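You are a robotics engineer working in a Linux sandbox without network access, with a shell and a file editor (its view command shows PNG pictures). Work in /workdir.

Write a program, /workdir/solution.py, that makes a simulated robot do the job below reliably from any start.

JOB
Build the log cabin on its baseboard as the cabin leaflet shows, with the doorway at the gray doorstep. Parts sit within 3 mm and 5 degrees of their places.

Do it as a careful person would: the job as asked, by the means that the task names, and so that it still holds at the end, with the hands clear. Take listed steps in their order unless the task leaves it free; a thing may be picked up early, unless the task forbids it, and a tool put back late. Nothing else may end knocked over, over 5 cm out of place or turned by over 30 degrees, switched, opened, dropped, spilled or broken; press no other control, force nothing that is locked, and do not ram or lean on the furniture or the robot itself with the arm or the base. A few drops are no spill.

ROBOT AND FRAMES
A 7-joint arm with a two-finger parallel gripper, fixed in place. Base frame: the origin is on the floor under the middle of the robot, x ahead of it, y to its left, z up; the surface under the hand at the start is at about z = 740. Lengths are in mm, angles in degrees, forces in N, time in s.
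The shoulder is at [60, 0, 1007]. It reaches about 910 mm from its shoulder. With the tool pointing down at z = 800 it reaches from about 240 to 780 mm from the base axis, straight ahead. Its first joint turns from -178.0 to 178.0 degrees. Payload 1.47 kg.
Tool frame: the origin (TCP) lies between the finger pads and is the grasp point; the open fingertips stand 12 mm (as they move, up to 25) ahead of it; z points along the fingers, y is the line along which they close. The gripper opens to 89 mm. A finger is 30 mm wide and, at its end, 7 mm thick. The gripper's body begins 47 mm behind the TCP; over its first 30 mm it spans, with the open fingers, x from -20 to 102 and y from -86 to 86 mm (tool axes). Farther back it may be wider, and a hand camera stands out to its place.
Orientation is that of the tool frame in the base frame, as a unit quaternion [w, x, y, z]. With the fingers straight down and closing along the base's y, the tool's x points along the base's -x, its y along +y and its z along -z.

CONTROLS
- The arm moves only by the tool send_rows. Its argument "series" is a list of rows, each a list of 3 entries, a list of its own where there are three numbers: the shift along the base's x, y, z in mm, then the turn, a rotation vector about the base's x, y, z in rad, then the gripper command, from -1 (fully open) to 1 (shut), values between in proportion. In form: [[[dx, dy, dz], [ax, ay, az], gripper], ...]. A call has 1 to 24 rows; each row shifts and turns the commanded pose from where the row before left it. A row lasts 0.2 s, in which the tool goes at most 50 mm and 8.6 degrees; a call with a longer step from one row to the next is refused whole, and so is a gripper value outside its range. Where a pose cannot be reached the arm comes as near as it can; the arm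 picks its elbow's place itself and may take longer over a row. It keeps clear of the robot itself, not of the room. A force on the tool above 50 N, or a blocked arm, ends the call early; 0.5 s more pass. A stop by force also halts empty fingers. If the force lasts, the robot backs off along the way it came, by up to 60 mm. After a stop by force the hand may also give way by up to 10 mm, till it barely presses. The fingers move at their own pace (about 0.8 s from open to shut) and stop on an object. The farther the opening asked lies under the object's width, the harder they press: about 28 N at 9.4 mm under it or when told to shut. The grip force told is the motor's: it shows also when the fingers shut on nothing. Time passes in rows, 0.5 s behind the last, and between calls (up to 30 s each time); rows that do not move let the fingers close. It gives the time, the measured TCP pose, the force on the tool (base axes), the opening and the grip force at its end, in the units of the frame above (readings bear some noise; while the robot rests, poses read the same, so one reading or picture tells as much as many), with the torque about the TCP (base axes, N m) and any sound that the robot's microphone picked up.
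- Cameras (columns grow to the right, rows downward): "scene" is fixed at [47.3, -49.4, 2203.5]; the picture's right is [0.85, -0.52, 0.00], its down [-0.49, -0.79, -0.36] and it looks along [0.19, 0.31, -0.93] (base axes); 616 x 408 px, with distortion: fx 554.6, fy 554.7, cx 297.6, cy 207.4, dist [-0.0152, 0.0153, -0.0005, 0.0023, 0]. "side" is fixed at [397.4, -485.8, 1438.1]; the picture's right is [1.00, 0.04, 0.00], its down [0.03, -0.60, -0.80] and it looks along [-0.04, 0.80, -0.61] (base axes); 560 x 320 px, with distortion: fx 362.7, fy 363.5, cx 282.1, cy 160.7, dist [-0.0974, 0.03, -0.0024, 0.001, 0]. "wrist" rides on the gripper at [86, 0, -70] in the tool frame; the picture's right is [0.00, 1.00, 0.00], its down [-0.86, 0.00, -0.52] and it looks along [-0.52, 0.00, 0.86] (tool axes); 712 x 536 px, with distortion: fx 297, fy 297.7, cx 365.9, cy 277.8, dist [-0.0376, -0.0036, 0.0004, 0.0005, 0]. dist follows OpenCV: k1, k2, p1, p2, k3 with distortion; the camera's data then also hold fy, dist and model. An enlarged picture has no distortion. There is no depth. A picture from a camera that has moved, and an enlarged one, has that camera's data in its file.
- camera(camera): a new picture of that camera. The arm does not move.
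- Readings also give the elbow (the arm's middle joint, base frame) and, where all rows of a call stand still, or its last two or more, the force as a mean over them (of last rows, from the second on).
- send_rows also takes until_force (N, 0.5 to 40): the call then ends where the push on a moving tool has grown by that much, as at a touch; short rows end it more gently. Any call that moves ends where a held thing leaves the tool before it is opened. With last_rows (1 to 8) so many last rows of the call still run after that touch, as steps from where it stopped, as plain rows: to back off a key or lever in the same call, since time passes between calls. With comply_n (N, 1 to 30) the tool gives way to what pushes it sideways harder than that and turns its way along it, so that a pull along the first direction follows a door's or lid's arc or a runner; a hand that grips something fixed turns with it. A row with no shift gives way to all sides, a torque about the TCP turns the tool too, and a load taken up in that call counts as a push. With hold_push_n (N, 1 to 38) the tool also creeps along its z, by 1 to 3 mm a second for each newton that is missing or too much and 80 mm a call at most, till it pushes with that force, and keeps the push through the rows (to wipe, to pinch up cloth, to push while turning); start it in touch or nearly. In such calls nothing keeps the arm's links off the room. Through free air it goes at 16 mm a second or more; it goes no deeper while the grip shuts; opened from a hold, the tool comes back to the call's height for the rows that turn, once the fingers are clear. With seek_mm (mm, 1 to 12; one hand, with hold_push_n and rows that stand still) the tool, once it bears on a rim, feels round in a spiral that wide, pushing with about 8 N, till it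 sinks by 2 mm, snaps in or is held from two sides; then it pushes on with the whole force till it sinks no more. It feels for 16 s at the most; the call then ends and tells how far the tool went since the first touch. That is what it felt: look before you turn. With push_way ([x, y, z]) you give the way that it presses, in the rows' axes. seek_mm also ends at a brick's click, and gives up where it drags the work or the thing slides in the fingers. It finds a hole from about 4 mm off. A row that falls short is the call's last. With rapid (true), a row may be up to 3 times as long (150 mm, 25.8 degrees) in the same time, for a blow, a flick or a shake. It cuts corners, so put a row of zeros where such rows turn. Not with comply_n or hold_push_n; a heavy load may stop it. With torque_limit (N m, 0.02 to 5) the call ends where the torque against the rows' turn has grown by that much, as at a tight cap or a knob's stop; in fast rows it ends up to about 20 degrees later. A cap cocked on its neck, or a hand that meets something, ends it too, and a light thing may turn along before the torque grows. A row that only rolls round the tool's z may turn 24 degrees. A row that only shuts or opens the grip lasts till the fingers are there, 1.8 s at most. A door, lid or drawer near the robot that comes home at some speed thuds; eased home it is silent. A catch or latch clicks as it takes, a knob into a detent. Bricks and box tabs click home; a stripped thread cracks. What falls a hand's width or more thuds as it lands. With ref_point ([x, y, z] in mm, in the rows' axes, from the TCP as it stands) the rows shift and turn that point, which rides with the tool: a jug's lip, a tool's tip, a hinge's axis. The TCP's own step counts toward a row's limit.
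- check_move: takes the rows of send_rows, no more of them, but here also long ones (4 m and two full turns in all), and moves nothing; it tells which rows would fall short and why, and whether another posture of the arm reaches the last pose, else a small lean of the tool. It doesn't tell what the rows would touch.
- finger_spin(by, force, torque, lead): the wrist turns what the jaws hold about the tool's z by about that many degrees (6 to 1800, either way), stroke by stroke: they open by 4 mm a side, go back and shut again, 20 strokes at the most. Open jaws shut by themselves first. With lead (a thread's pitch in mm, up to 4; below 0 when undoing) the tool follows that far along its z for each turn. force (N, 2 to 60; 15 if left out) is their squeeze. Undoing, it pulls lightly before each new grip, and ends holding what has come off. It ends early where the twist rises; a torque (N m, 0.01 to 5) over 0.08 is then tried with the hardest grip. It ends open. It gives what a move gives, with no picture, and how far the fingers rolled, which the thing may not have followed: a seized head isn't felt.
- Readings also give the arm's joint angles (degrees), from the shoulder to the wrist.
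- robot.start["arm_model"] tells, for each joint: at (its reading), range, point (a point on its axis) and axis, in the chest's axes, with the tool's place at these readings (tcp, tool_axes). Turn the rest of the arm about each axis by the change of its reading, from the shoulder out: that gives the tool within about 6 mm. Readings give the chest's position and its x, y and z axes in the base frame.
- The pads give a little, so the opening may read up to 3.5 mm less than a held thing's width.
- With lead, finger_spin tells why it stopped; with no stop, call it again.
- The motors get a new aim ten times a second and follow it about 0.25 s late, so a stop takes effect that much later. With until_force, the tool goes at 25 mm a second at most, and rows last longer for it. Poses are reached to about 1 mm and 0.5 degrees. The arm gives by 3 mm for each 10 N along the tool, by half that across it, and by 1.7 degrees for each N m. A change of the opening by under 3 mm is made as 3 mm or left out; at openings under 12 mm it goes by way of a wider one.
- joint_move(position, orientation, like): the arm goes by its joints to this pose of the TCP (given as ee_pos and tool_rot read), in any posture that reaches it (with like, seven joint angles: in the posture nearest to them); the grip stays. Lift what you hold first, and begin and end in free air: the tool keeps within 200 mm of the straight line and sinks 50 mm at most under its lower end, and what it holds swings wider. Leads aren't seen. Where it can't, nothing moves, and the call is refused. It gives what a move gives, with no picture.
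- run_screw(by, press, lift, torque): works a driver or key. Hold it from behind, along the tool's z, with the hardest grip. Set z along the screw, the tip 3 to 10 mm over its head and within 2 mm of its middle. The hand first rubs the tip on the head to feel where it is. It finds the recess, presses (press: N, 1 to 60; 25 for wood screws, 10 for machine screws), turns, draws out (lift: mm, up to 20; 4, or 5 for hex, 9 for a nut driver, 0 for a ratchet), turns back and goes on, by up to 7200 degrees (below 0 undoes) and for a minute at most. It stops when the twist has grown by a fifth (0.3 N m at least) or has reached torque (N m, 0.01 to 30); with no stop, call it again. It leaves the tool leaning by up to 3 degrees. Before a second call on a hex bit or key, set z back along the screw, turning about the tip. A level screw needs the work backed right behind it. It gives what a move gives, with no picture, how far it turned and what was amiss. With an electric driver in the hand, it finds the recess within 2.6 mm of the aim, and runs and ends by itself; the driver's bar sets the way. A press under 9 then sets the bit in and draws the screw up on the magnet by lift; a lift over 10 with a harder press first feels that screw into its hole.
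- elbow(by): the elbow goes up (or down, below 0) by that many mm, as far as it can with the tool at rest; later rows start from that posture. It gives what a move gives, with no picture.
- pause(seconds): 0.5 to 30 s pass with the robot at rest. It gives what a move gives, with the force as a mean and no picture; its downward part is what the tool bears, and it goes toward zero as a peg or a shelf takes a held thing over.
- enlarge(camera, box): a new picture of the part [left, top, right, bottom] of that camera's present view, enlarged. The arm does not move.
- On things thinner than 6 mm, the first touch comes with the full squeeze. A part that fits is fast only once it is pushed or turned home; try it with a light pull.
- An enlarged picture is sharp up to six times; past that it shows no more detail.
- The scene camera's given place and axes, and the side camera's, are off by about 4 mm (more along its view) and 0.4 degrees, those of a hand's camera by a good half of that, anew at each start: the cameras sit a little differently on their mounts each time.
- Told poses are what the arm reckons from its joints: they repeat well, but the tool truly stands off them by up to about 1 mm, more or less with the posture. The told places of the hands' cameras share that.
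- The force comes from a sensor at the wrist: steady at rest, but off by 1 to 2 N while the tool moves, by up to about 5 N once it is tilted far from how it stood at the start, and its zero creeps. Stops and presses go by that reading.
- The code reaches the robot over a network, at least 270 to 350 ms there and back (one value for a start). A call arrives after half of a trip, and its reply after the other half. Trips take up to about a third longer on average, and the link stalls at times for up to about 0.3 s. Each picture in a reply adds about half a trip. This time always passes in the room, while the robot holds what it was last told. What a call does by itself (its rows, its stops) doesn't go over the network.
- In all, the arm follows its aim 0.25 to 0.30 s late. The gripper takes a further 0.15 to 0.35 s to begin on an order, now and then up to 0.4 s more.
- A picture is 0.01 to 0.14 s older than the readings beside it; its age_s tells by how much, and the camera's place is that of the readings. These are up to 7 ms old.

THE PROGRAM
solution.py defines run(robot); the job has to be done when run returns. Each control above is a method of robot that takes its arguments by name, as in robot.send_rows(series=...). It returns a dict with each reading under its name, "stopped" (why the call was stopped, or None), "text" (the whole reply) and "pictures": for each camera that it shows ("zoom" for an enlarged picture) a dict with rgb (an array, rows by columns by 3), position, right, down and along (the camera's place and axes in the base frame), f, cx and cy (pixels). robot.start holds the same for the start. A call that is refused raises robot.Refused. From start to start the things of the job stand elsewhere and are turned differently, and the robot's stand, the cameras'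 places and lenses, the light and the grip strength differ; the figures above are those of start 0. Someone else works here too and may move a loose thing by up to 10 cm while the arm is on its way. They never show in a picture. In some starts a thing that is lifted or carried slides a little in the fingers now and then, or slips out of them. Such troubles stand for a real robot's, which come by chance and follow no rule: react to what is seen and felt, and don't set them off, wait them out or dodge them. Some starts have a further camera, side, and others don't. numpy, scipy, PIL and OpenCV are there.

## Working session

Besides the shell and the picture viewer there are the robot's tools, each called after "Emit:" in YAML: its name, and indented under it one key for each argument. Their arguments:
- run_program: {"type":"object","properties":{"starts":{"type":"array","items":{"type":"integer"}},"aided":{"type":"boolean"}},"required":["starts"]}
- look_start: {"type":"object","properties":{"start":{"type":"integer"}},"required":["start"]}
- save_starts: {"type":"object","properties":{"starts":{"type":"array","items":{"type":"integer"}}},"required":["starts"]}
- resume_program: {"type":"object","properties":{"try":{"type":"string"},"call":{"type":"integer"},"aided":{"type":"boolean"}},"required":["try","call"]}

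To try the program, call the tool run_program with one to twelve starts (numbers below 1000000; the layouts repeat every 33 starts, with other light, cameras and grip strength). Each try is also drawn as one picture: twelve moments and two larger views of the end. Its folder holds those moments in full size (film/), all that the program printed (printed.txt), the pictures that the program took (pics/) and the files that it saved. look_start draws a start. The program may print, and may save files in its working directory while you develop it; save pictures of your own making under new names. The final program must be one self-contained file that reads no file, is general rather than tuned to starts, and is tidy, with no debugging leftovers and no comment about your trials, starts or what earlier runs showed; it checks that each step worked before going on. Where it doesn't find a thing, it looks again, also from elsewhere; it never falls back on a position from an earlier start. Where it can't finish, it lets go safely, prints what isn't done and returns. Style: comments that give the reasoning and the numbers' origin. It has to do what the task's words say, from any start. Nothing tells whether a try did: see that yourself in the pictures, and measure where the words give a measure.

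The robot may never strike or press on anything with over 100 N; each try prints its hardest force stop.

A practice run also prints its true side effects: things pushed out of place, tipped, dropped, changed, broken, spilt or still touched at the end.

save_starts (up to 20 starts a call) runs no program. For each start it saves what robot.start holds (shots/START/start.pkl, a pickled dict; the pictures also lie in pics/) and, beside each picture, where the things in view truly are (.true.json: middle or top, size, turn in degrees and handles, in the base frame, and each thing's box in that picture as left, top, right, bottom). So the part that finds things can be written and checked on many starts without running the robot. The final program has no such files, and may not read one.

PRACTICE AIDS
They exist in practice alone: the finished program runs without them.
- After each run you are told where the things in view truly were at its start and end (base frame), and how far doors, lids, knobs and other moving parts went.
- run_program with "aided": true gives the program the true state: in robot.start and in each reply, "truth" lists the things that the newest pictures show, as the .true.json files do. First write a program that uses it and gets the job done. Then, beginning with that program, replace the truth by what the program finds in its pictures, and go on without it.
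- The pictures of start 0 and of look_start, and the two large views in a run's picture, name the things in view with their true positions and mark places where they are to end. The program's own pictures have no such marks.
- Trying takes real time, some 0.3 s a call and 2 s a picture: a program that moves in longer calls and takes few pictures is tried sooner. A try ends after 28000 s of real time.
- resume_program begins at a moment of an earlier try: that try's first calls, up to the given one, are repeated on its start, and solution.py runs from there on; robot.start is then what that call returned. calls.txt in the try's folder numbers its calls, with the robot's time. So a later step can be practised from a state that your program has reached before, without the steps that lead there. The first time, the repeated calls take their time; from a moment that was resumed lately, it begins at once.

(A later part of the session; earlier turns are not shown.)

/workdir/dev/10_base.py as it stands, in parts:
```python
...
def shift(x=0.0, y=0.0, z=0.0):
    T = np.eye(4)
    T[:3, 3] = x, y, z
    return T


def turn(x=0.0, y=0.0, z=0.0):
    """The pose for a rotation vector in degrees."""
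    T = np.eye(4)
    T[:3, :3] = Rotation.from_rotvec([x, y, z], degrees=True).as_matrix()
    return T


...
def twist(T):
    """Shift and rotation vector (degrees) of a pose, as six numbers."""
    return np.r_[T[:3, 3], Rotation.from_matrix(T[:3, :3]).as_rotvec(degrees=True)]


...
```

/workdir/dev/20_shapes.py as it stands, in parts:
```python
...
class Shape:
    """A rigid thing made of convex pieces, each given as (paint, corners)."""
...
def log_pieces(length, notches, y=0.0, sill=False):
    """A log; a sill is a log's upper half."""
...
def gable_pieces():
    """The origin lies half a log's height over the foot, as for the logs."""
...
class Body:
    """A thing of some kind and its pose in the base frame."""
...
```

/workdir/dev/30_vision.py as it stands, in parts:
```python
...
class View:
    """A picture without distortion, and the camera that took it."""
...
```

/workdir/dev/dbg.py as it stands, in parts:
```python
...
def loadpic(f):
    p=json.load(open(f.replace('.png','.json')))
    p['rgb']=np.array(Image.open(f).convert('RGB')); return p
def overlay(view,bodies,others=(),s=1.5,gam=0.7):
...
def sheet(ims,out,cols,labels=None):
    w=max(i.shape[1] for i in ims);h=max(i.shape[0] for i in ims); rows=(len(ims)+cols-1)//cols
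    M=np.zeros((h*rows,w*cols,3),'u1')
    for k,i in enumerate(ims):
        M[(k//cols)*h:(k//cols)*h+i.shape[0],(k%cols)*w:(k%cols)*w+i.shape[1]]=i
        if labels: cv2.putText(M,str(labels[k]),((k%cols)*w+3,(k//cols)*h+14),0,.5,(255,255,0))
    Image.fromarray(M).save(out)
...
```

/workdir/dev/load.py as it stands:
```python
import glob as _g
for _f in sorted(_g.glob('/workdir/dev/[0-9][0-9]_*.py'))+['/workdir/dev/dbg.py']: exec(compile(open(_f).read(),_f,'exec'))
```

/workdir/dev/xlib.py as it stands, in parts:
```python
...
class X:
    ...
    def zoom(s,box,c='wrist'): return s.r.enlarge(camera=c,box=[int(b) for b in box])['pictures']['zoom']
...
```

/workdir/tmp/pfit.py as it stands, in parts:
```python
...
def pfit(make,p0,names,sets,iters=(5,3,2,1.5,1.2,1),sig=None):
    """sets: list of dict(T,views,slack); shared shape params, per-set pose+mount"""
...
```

View /workdir/tmp/a.png

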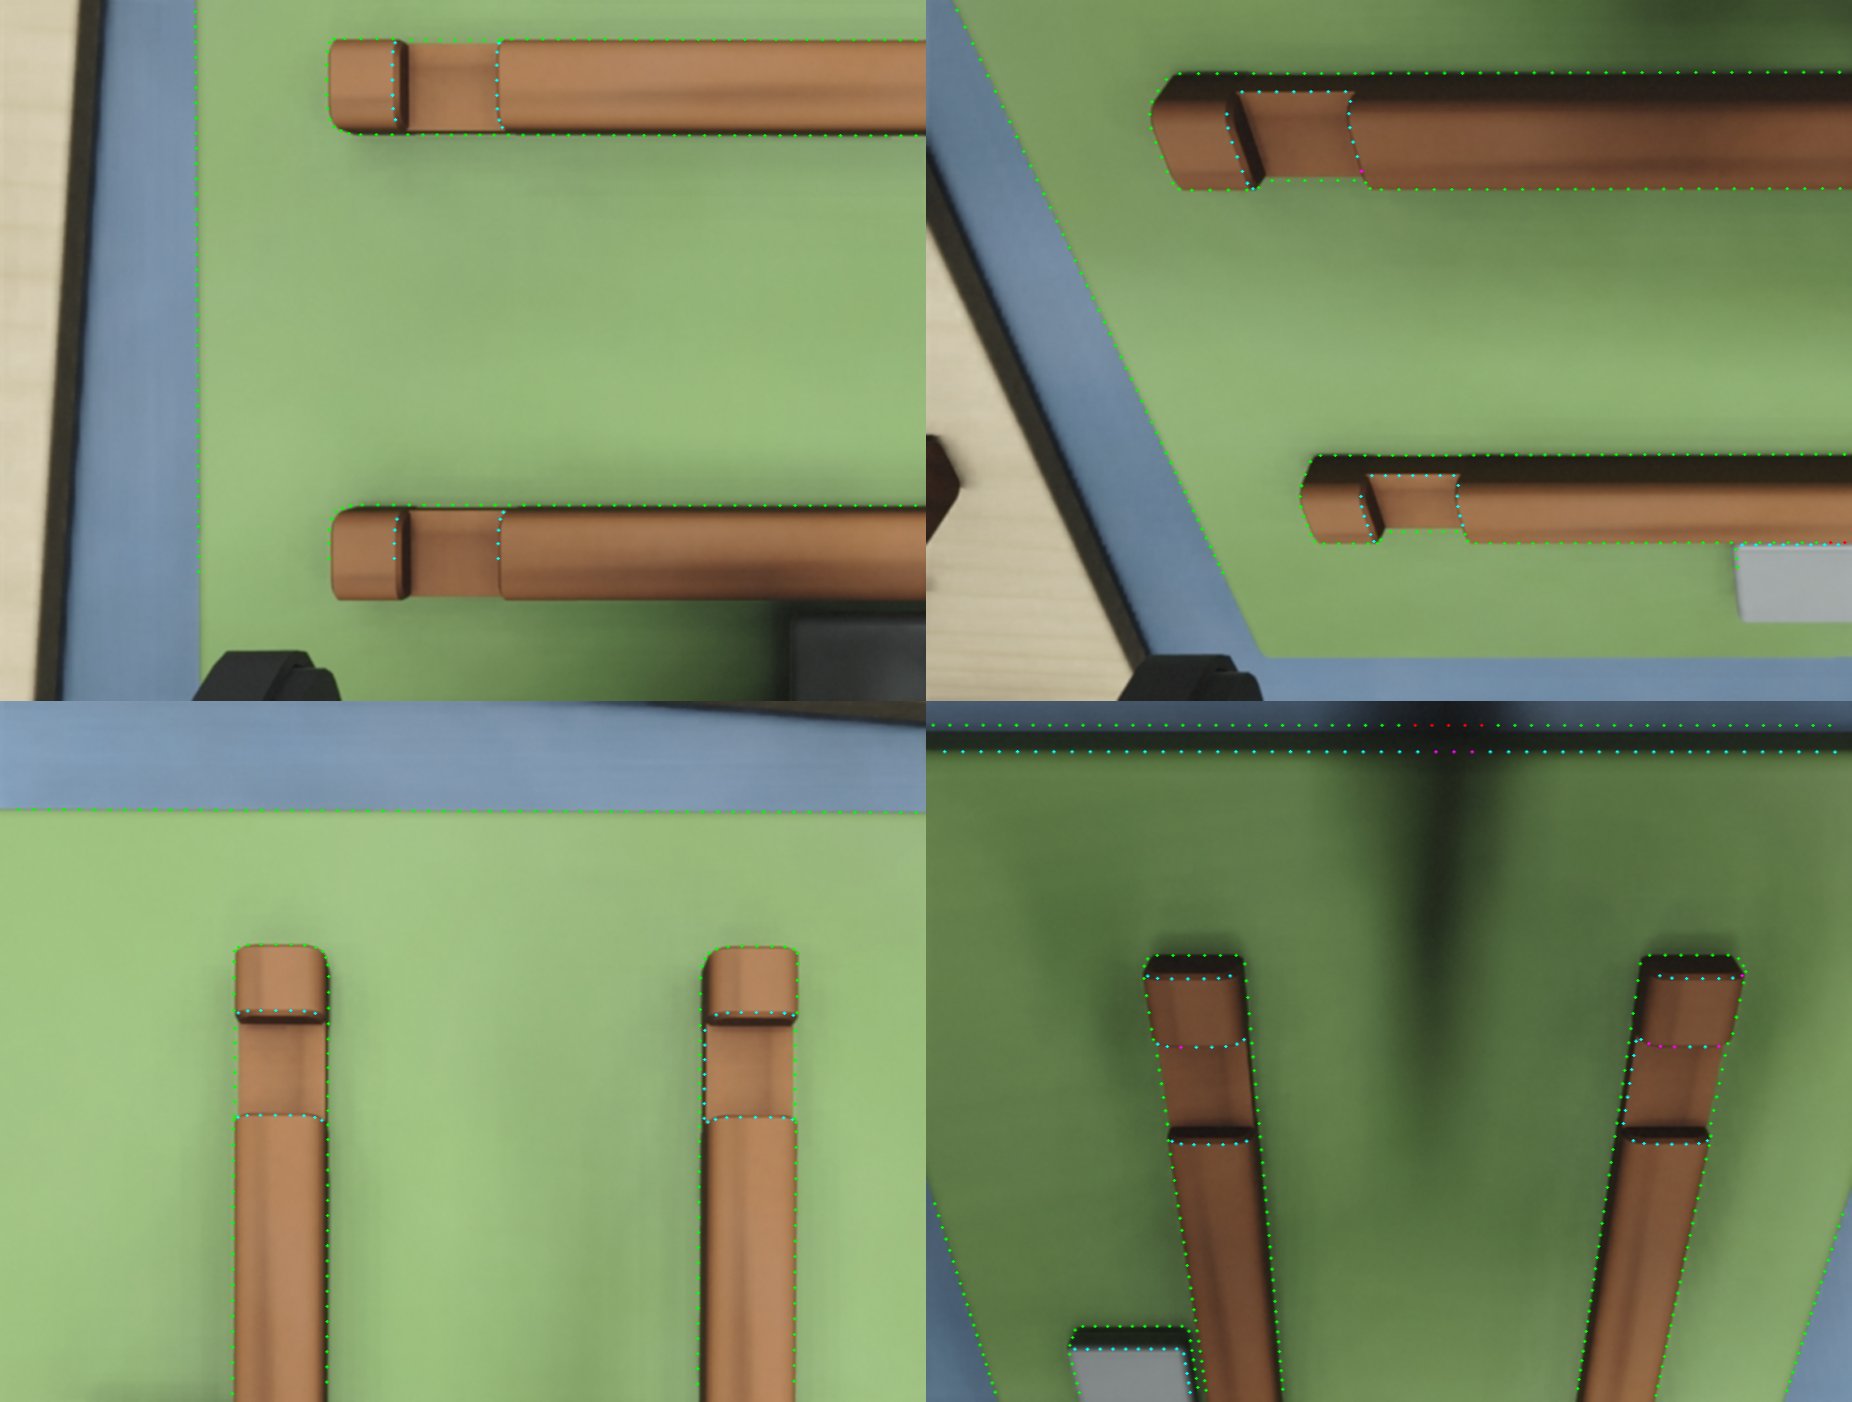

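```bash
cd /workdir; cat > tmp/pfit2.py <<'E'
__name__='x'
exec(open('/workdir/tmp/pfit.py').read())
def slab(L,y0,y1,top,bot,c):
    return box(-L/2,L/2,y0,y1,bot,top-c)+box(-L/2+c*.3,L/2-c*.3,y0+c*.3,y1-c*.3,top-c*.3,top-c*.3)[::2]+box(-L/2+c,L/2-c,y0+c,y1-c,top,top)[::2]
def mkb(p):
    h,c,ll,sx,s0,s1,sh,lw,nw,nd,r,y0,y1,L=p
    global LOG_W,NOTCH_W,NOTCH_D,LOG_ROUND
    LOG_W,NOTCH_W,NOTCH_D,LOG_ROUND=lw,nw,nd,r
    return Shape([("base",box(-L/2,L/2,y0,y1,-21,-h)),("step",box(-sx,sx,s0,s1,-h,sh))]+log_pieces(ll,(-76,76),-38,True)+log_pieces(ll,(-76,76),38,True))
sets=[]
for run,c,yaw in (('006_start28',[254,441,761],-48),('006_start1',[410,372,761],-43),('004_start13',[337,376,761],-41)):
    F=sorted(glob.glob(f'runs/{run}/pics/*zoom.png')); F=F[6:] if '13' in run else F
    sets.append(dict(T=shift(*c)@turn(z=yaw),views=[View(loadpic(f),89) for f in F],slack=[3,3,1,.01,.01,2,3,3,3,.4,.4,.4]))
p,sh=pfit(mkb,[1,1,190,21,-71,-49,5,14,15.8,4.9,3.7,-92,76,244],'h c ll sx s0 s1 sh lw nw nd r y0 y1 L'.split(),sets,iters=(8,5,3,2,1.5,1.2,1))
for S in sets:
    b=Body('base',S['T']); v=S['views'][0]; print(S['T'][:3,3],twist(inv(v.told)@v.T))
mount=inv(v.told)@v.T
Z=sorted(glob.glob('runs/005_start13/pics/*zoom.png')); V=[View(loadpic(f),89,mount) for f in Z[:9]]
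tight=[.01]*6
def mkl(p):
    global LOG_W,NOTCH_W,NOTCH_D,LOG_ROUND,LOG_H
    L,n,LOG_W,LOG_H,NOTCH_W,NOTCH_D,LOG_ROUND=p
    return Shape(log_pieces(L,(n,)))
S=[dict(T=shift(568,-67,747)@turn(z=186)@turn(x=90),views=V[:2],slack=[3,1,3,.01,2,.01]+tight)]
p,sh=pfit(mkl,[75,18.5,14,19.5,15.8,4.9,3.7],'L n w h nw nd r'.split(),S); print(S[0]['T'][:3,3])
ims=[]
def show(S,sh,vs):
    b=Body('base',S['T']); b.shape=sh; ims.extend(overlay(v,[b],s=0.88) for v in vs)
show(S[0],sh,V[:2])
def mkg(p):
    global GABLE_L,GABLE_W,GABLE_H,EAVE_X,EAVE_Z,NOTCH_W,NOTCH_D,LOG_H
    GABLE_L,GABLE_W,GABLE_H,EAVE_X,EAVE_Z=p; NOTCH_W,NOTCH_D,LOG_H=15.8,4.9,19.5
    return Shape(gable_pieces())
S=[dict(T=shift(610,268,758.75)@turn(z=146),views=V[3:6],slack=[3,3,1,.01,.01,2]+tight)]
p,sh=pfit(mkg,[134,14.6,51.4,58.5,17],'L W H ex ez'.split(),S); print(S[0]['T'][:3,3]); show(S[0],sh,V[3:5])
def mks(p):
    L,W,H,d=p
    return Shape([('slat',box(-L/2,L/2,k*d-W/2,k*d+W/2,-H,0)) for k in (-1.5,-.5,.5,1.5)])
u,v=249,455.5
S=[dict(T=shift((u+v)/2**.5,(v-u)/2**.5,763)@turn(z=-45),views=V[6:9],slack=[3,3,2,.01,.01,2]+tight)]
p,sh=pfit(mks,[200,32.5,4,57],'L W H d'.split(),S); print(S[0]['T'][:3,3]); show(S[0],sh,V[7:9])
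sheet(ims,'tmp/a.png',3)
E
python3 tmp/pfit2.py
```

```text
h=1.55(0.06) c=1.00(1.00) ll=189.76(0.07) sx=21.19(0.03) s0=-71.20(0.05) s1=-48.84(0.04) sh=5.74(0.07) lw=14.30(0.02) nw=16.66(0.05) nd=4.98(0.07) r=2.10(0.09) y0=-91.66(0.03) y1=75.54(0.02) L=243.36(0.06)
[259.99 445.8  761.09] [-0.86 -0.88  1.09 -0.03  0.25 -0.37]
[414.96 379.24 761.32] [ 0.13 -1.22  2.64  0.19  0.01  0.1 ]
[342.77 383.13 761.2 ] [ 2.03 -4.51  2.41 -0.22 -0.12  0.23]
L=74.93(0.15) n=18.93(0.13) w=13.69(0.45) h=19.56(0.10) nw=16.40(0.19) nd=4.77(0.07) r=3.04(0.51)
[568.68 -66.03 747.42]
L=133.90(0.20) W=14.36(0.05) H=51.29(0.18) ex=58.10(0.26) ez=17.03(0.24)
[611.08 268.5  759.2 ]
L=199.63(0.07) W=32.70(0.03) H=5.33(0.13) d=56.89(0.02)
[501.08 147.11 763.29]
```

View /workdir/tmp/a.png

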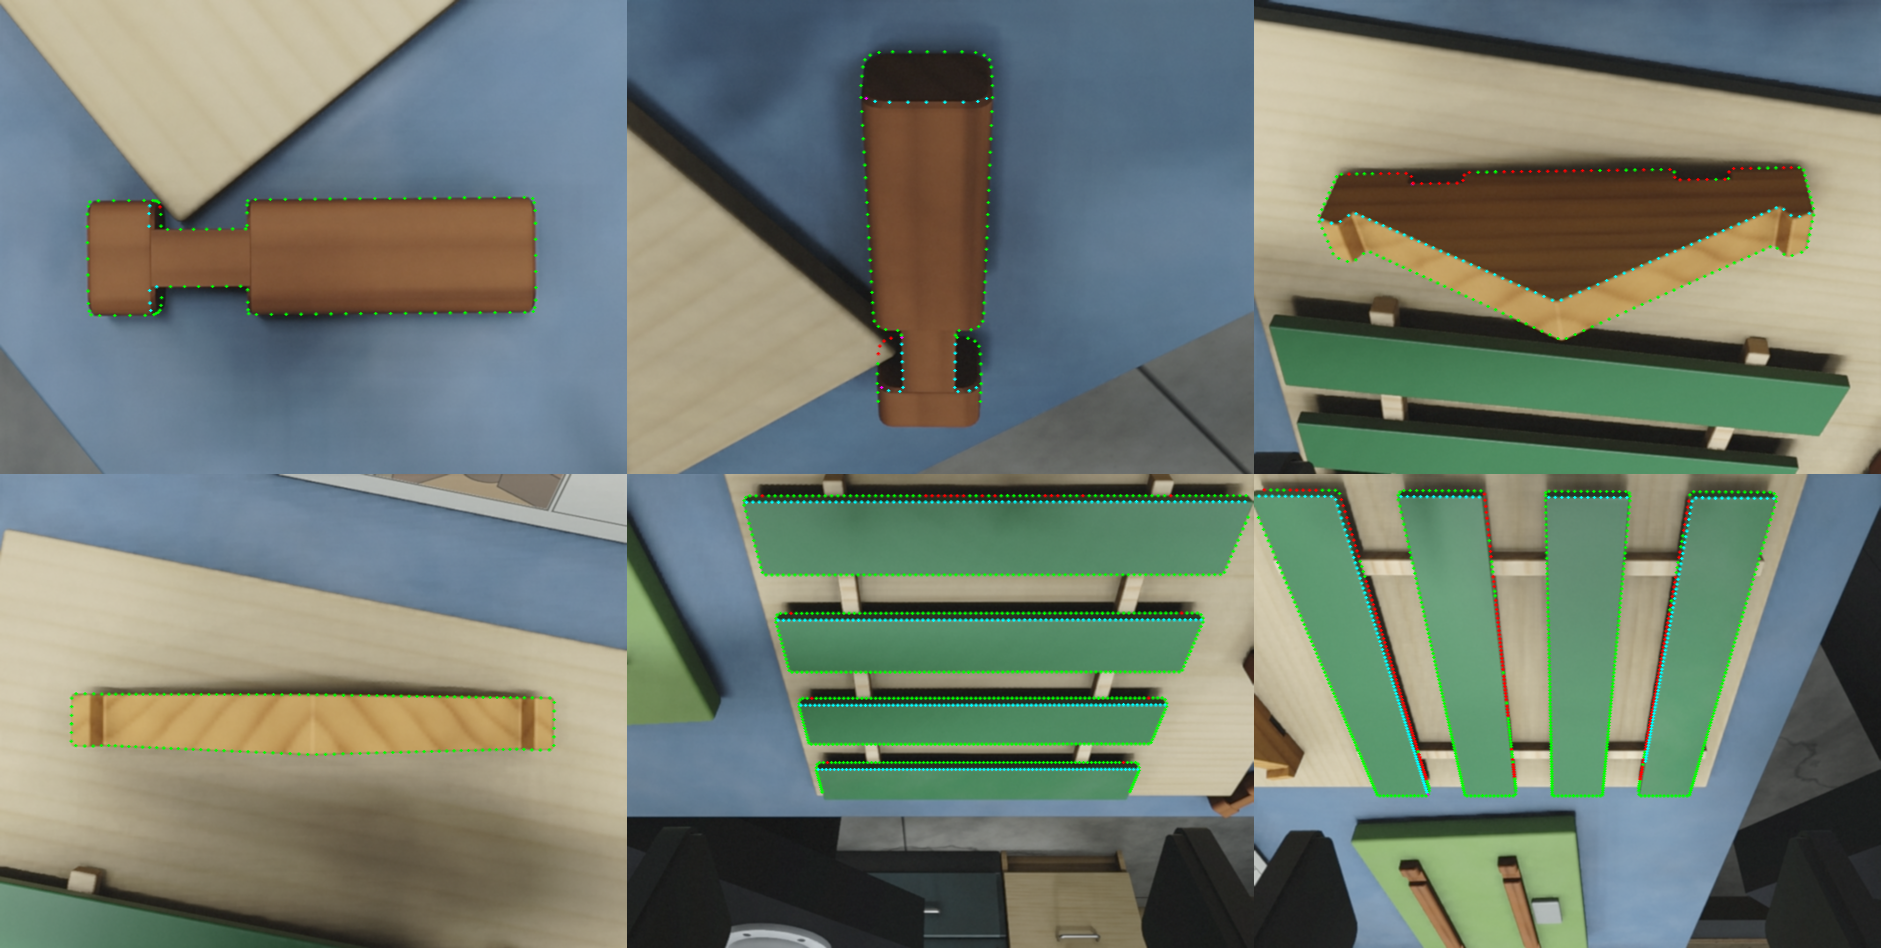

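```bash
cd /workdir && ls -la . dev tmp runs && cat dev/10_base.py dev/20_shapes.py
```

```text
.:
total 44
drwxr-xr-x  8 agent agent 4096 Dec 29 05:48 .
drwxr-xr-x 22 root  root  4096 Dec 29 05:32 ..
drwxr-xr-x  2 agent agent 4096 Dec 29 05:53 dev
drwxr-xr-x  2 agent agent 4096 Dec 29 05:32 pics
drwxr-xr-x  7 agent agent 4096 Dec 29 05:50 runs
drwxr-xr-x 35 agent agent 4096 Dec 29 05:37 shots
-rw-r--r--  1 agent agent 4266 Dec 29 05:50 solution.py
drwxr-xr-x  3 agent agent 4096 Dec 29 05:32 start0
drwxr-xr-x  2 agent agent 4096 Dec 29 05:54 tmp

dev:
total 56
drwxr-xr-x 2 agent agent  4096 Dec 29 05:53 .
drwxr-xr-x 8 agent agent  4096 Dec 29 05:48 ..
-rw-r--r-- 1 agent agent  1960 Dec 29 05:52 10_base.py
-rw-r--r-- 1 agent agent  6529 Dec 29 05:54 20_shapes.py
-rw-r--r-- 1 agent agent 10952 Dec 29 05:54 30_vision.py
-rw-r--r-- 1 agent agent  1435 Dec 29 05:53 dbg.py
-rw-r--r-- 1 agent agent   870 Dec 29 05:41 e1.py
-rw-r--r-- 1 agent agent  1635 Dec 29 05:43 e2.py
-rw-r--r-- 1 agent agent  1916 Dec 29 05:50 e3.py
-rw-r--r-- 1 agent agent   142 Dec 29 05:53 load.py
-rw-r--r-- 1 agent agent  2350 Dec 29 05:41 xlib.py

runs:
total 28
drwxr-xr-x 7 agent agent 4096 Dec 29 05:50 .
drwxr-xr-x 8 agent agent 4096 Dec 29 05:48 ..
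drwxr-xr-x 4 agent agent 4096 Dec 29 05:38 003_start13
drwxr-xr-x 4 agent agent 4096 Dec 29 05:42 004_start13
drwxr-xr-x 4 agent agent 4096 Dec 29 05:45 005_start13
drwxr-xr-x 4 agent agent 4096 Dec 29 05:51 006_start1
drwxr-xr-x 4 agent agent 4096 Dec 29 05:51 006_start28

tmp:
total 15760
drwxr-xr-x 2 agent agent    4096 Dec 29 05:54 .
drwxr-xr-x 8 agent agent    4096 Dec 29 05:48 ..
-rw-r--r-- 1 agent agent 1591360 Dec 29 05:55 a.png
-rw-r--r-- 1 agent agent 2463470 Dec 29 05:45 b.png
-rw-r--r-- 1 agent agent    1232 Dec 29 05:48 bp.py
-rw-r--r-- 1 agent agent     763 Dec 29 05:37 mont.py
-rw-r--r-- 1 agent agent    2894 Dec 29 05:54 pfit.py
-rw-r--r-- 1 agent agent    2472 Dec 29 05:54 pfit2.py
-rw-r--r-- 1 agent agent 3141923 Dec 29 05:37 sc0.png
-rw-r--r-- 1 agent agent 3257134 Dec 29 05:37 sc18.png
-rw-r--r-- 1 agent agent 2200676 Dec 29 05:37 sc27.png
-rw-r--r-- 1 agent agent 3438455 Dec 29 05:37 sc9.png
-rw-r--r-- 1 agent agent     635 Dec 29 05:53 t1.py
"""Builds the log cabin of the leaflet on its baseboard.

The hand's camera maps the table, and each part's pose is found by fitting a
model of its edges to pictures. A part that lies on its side is first turned
upright. Just above its seat the held part and the cabin are measured in one
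picture, so that the errors of the camera's mount and of the arm cancel. Each
part is looked at again once it is let go. Lengths are in mm, angles in degrees.
"""
import itertools
import math

import cv2
import numpy as np
from scipy.spatial import ConvexHull
from scipy.spatial.transform import Rotation


# ---------------------------------------------------------------- geometry

UP = np.array([0.0, 0.0, 1.0])


def unit(v):
    v = np.asarray(v, float)
    return v / np.linalg.norm(v, axis=-1, keepdims=True).clip(1e-12)


def wrap(angle):
    return (angle + 180.0) % 360.0 - 180.0


def heading(v):
    return math.degrees(math.atan2(v[1], v[0]))


def level(angle):
    """The level unit vector with that heading."""
    return np.array([math.cos(math.radians(angle)), math.sin(math.radians(angle)), 0.0])


def shift(x=0.0, y=0.0, z=0.0):
    T = np.eye(4)
    T[:3, 3] = x, y, z
    return T


def turn(x=0.0, y=0.0, z=0.0):
    """The pose for a rotation vector in degrees."""
    T = np.eye(4)
    T[:3, :3] = Rotation.from_rotvec([x, y, z], degrees=True).as_matrix()
    return T


def frame(axes, origin):
    T = shift(*origin)
    T[:3, :3] = axes
    return T


def inv(T):
    return frame(T[:3, :3].T, -T[:3, :3].T @ T[:3, 3])


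def carry(T, points):
    return np.asarray(points, float) @ T[:3, :3].T + T[:3, 3]


def twist(T):
    """Shift and rotation vector (degrees) of a pose, as six numbers."""
    return np.r_[T[:3, 3], Rotation.from_matrix(T[:3, :3]).as_rotvec(degrees=True)]


def untwist(v):
    return shift(*v[:3]) @ turn(*v[3:])


def angle_between(a, b):
    return math.degrees(math.acos(float(np.clip(unit(a) @ unit(b), -1, 1))))


# ---------------------------------------------------------------- the parts
# All sizes were measured in enlarged pictures of the parts. A part's x runs
# along it and its z points up when it stands as in the cabin.

LOG_W, LOG_H = 14.0, 19.5          # section of a log
LOG_ROUND = 3.7                    # radius of the section's corners
NOTCH_W, NOTCH_D = 15.8, LOG_H / 4
BAY_X, BAY_Y = 76.0, 38.0          # the walls' middles on the baseboard
BASE_L, BASE_W, BASE_H = 244.0, 168.0, 21.0
GABLE_L, GABLE_W, GABLE_H = 134.0, 14.6, 51.4
EAVE_X, EAVE_Z = 58.5, 17.0        # the corner where a gable's slope meets its lip
SLOPE = 30.0
SLAT_L, SLAT_W, SLAT_H = 200.0, 32.5, 4.0


class Shape:
    """A rigid thing made of convex pieces, each given as (paint, corners)."""

    def __init__(self, pieces):
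        self.paints = [paint for paint, _ in pieces]
        self.corners = [np.array(c, float) for _, c in pieces]
        self.points = np.vstack(self.corners)
        self.low, self.high = self.points.min(0), self.points.max(0)
        hulls = [ConvexHull(c) for c in self.corners]
        self.planes = [np.unique(h.equations.round(5), axis=0) for h in hulls]
        rows = [row for k, hull in enumerate(hulls) for row in self._edge_samples(k, hull)]
        self.at, self.tangent, self.side_a, self.side_b, self.span, self.piece = (
            np.array(column) for column in zip(*rows))

    def _edge_samples(self, k, hull, step=2.5):
        for face, (corners, neighbours) in enumerate(zip(hull.simplices, hull.neighbors)):
            for opposite, other in enumerate(neighbours):
                a, b = hull.equations[face, :3], hull.equations[other, :3]
                if other < face or a @ b > 0.9999:
                    continue
                p, q = hull.points[np.delete(corners, opposite)]
                length = np.linalg.norm(q - p)
                count = max(1, round(length / step))
                for point in p + np.outer((np.arange(count) + 0.5) / count, q - p):
                    # Where two pieces of one paint join, the picture shows no edge.
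                    if not any((planes[:, :3] @ point + planes[:, 3]).max() < 0.02
                               for j, planes in enumerate(self.planes)
                               if j != k and self.paints[j] == self.paints[k]):
                        yield point, (q - p) / length, a, b, length / count, k


def box(x0, x1, y0, y1, z0, z1):
    return list(itertools.product((x0, x1), (y0, y1), (z0, z1)))


def log_pieces(length, notches, y=0.0, sill=False):
    """A log; a sill is a log's upper half."""
    arc = np.radians([0, 30, 60, 90])
    section = [(y + sy * (LOG_W / 2 - LOG_ROUND * (1 - math.cos(a))),
                sz * (LOG_H / 2 - LOG_ROUND * (1 - math.sin(a))))
               for sy in (-1, 1) for sz in (-1, 1) for a in arc]
    if sill:
        section = [(sy, max(sz, 0.0)) for sy, sz in section]
    cuts = [-length / 2] + [n + s * NOTCH_W / 2 for n in notches for s in (-1, 1)] + [length / 2]
    pieces = [("log", [(x, sy, sz) for x in ends for sy, sz in section])
              for ends in zip(cuts[::2], cuts[1::2])]
    return pieces + [("log", box(n - NOTCH_W / 2, n + NOTCH_W / 2, y - LOG_W / 2, y + LOG_W / 2,
                                 0.0 if sill else -NOTCH_D, NOTCH_D)) for n in notches]


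def gable_pieces():
    """The origin lies half a log's height over the foot, as for the logs."""
    inner, outer, end = BAY_Y - NOTCH_W / 2, BAY_Y + NOTCH_W / 2, GABLE_L / 2
    outlines = [[(-EAVE_X, NOTCH_D), (EAVE_X, NOTCH_D), (EAVE_X, EAVE_Z), (0, GABLE_H),
                 (-EAVE_X, EAVE_Z)], [(-inner, 0), (inner, 0), (inner, NOTCH_D), (-inner, NOTCH_D)]]
    for s in (-1, 1):
        lip = [(EAVE_X, 0), (end, 0), (end, 19.4), (61.3, 22.0), (EAVE_X, EAVE_Z)]
        foot = [(outer, 0), (EAVE_X, 0), (EAVE_X, NOTCH_D), (outer, NOTCH_D)]
        outlines += [[(s * x, z) for x, z in outline] for outline in (lip, foot)]
    return [("gable", [(x, s * GABLE_W / 2, z - LOG_H / 2) for x, z in outline for s in (-1, 1)])
            for outline in outlines]


SHAPES = {
    "long": Shape(log_pieces(190.0, (-BAY_X, BAY_X))),
    "end": Shape(log_pieces(114.0, (-BAY_Y, BAY_Y))),
    "door": Shape(log_pieces(75.0, (18.5,))),        # its notch is at the +x end
    "gable": Shape(gable_pieces()),
    "slat": Shape([("slat", box(-SLAT_L / 2, SLAT_L / 2, -SLAT_W / 2, SLAT_W / 2,
                                -SLAT_H / 2, SLAT_H / 2))]),
    # The baseboard's origin is the middle of its top; the doorstep lies toward -y.
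    "base": Shape([("base", box(-BASE_L / 2, BASE_L / 2, -BASE_W / 2, BASE_W / 2, -BASE_H, 0)),
                   ("step", box(-22, 22, -71, -47, 0, 5))]
                  + log_pieces(190.0, (-BAY_X, BAY_X), -BAY_Y, sill=True)
                  + log_pieces(190.0, (-BAY_X, BAY_X), BAY_Y, sill=True)),
}


class Body:
    """A thing of some kind and its pose in the base frame."""

    def __init__(self, kind, T):
        self.kind, self.shape, self.T = kind, SHAPES[kind], T
        self.match = 0.0           # share of its outline that the last fit found in the pictures

    @property
    def middle(self):
        return carry(self.T, (self.shape.low + self.shape.high) / 2)

    @property
    def points(self):
        return carry(self.T, self.shape.points)

    def hits(self, eye, targets, short=0.3):
        """For each target, the piece (or -1) that the sight line meets `short` mm before it."""
        back = inv(self.T)
        eye, targets = carry(back, eye), carry(back, targets)
        rays = targets - eye
        ends = 1 - short / np.linalg.norm(rays, axis=1)
        first, found = ends.copy(), np.full(len(targets), -1)
        with np.errstate(divide="ignore", invalid="ignore"):
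            cuts = (np.array([self.shape.low, self.shape.high])[:, None] - eye) / rays
            near = np.flatnonzero(cuts.min(0).max(1) < np.minimum(cuts.max(0).min(1), ends))
            for k, planes in enumerate(self.shape.planes if len(near) else ()):
                # The pieces are shrunk a little, or an edge would hide itself.
                gap = planes[:, :3] @ eye + planes[:, 3] + 0.08
                rate = rays[near] @ planes[:, :3].T
                cut = -gap / rate
                enter = np.where(rate < 0, cut, 0).max(1)
                leave = np.where(rate >= 0, cut, np.inf).min(1)
                met = (enter < leave) & (enter < first[near])
                first[near[met]], found[near[met]] = enter[met], k
        return found
```

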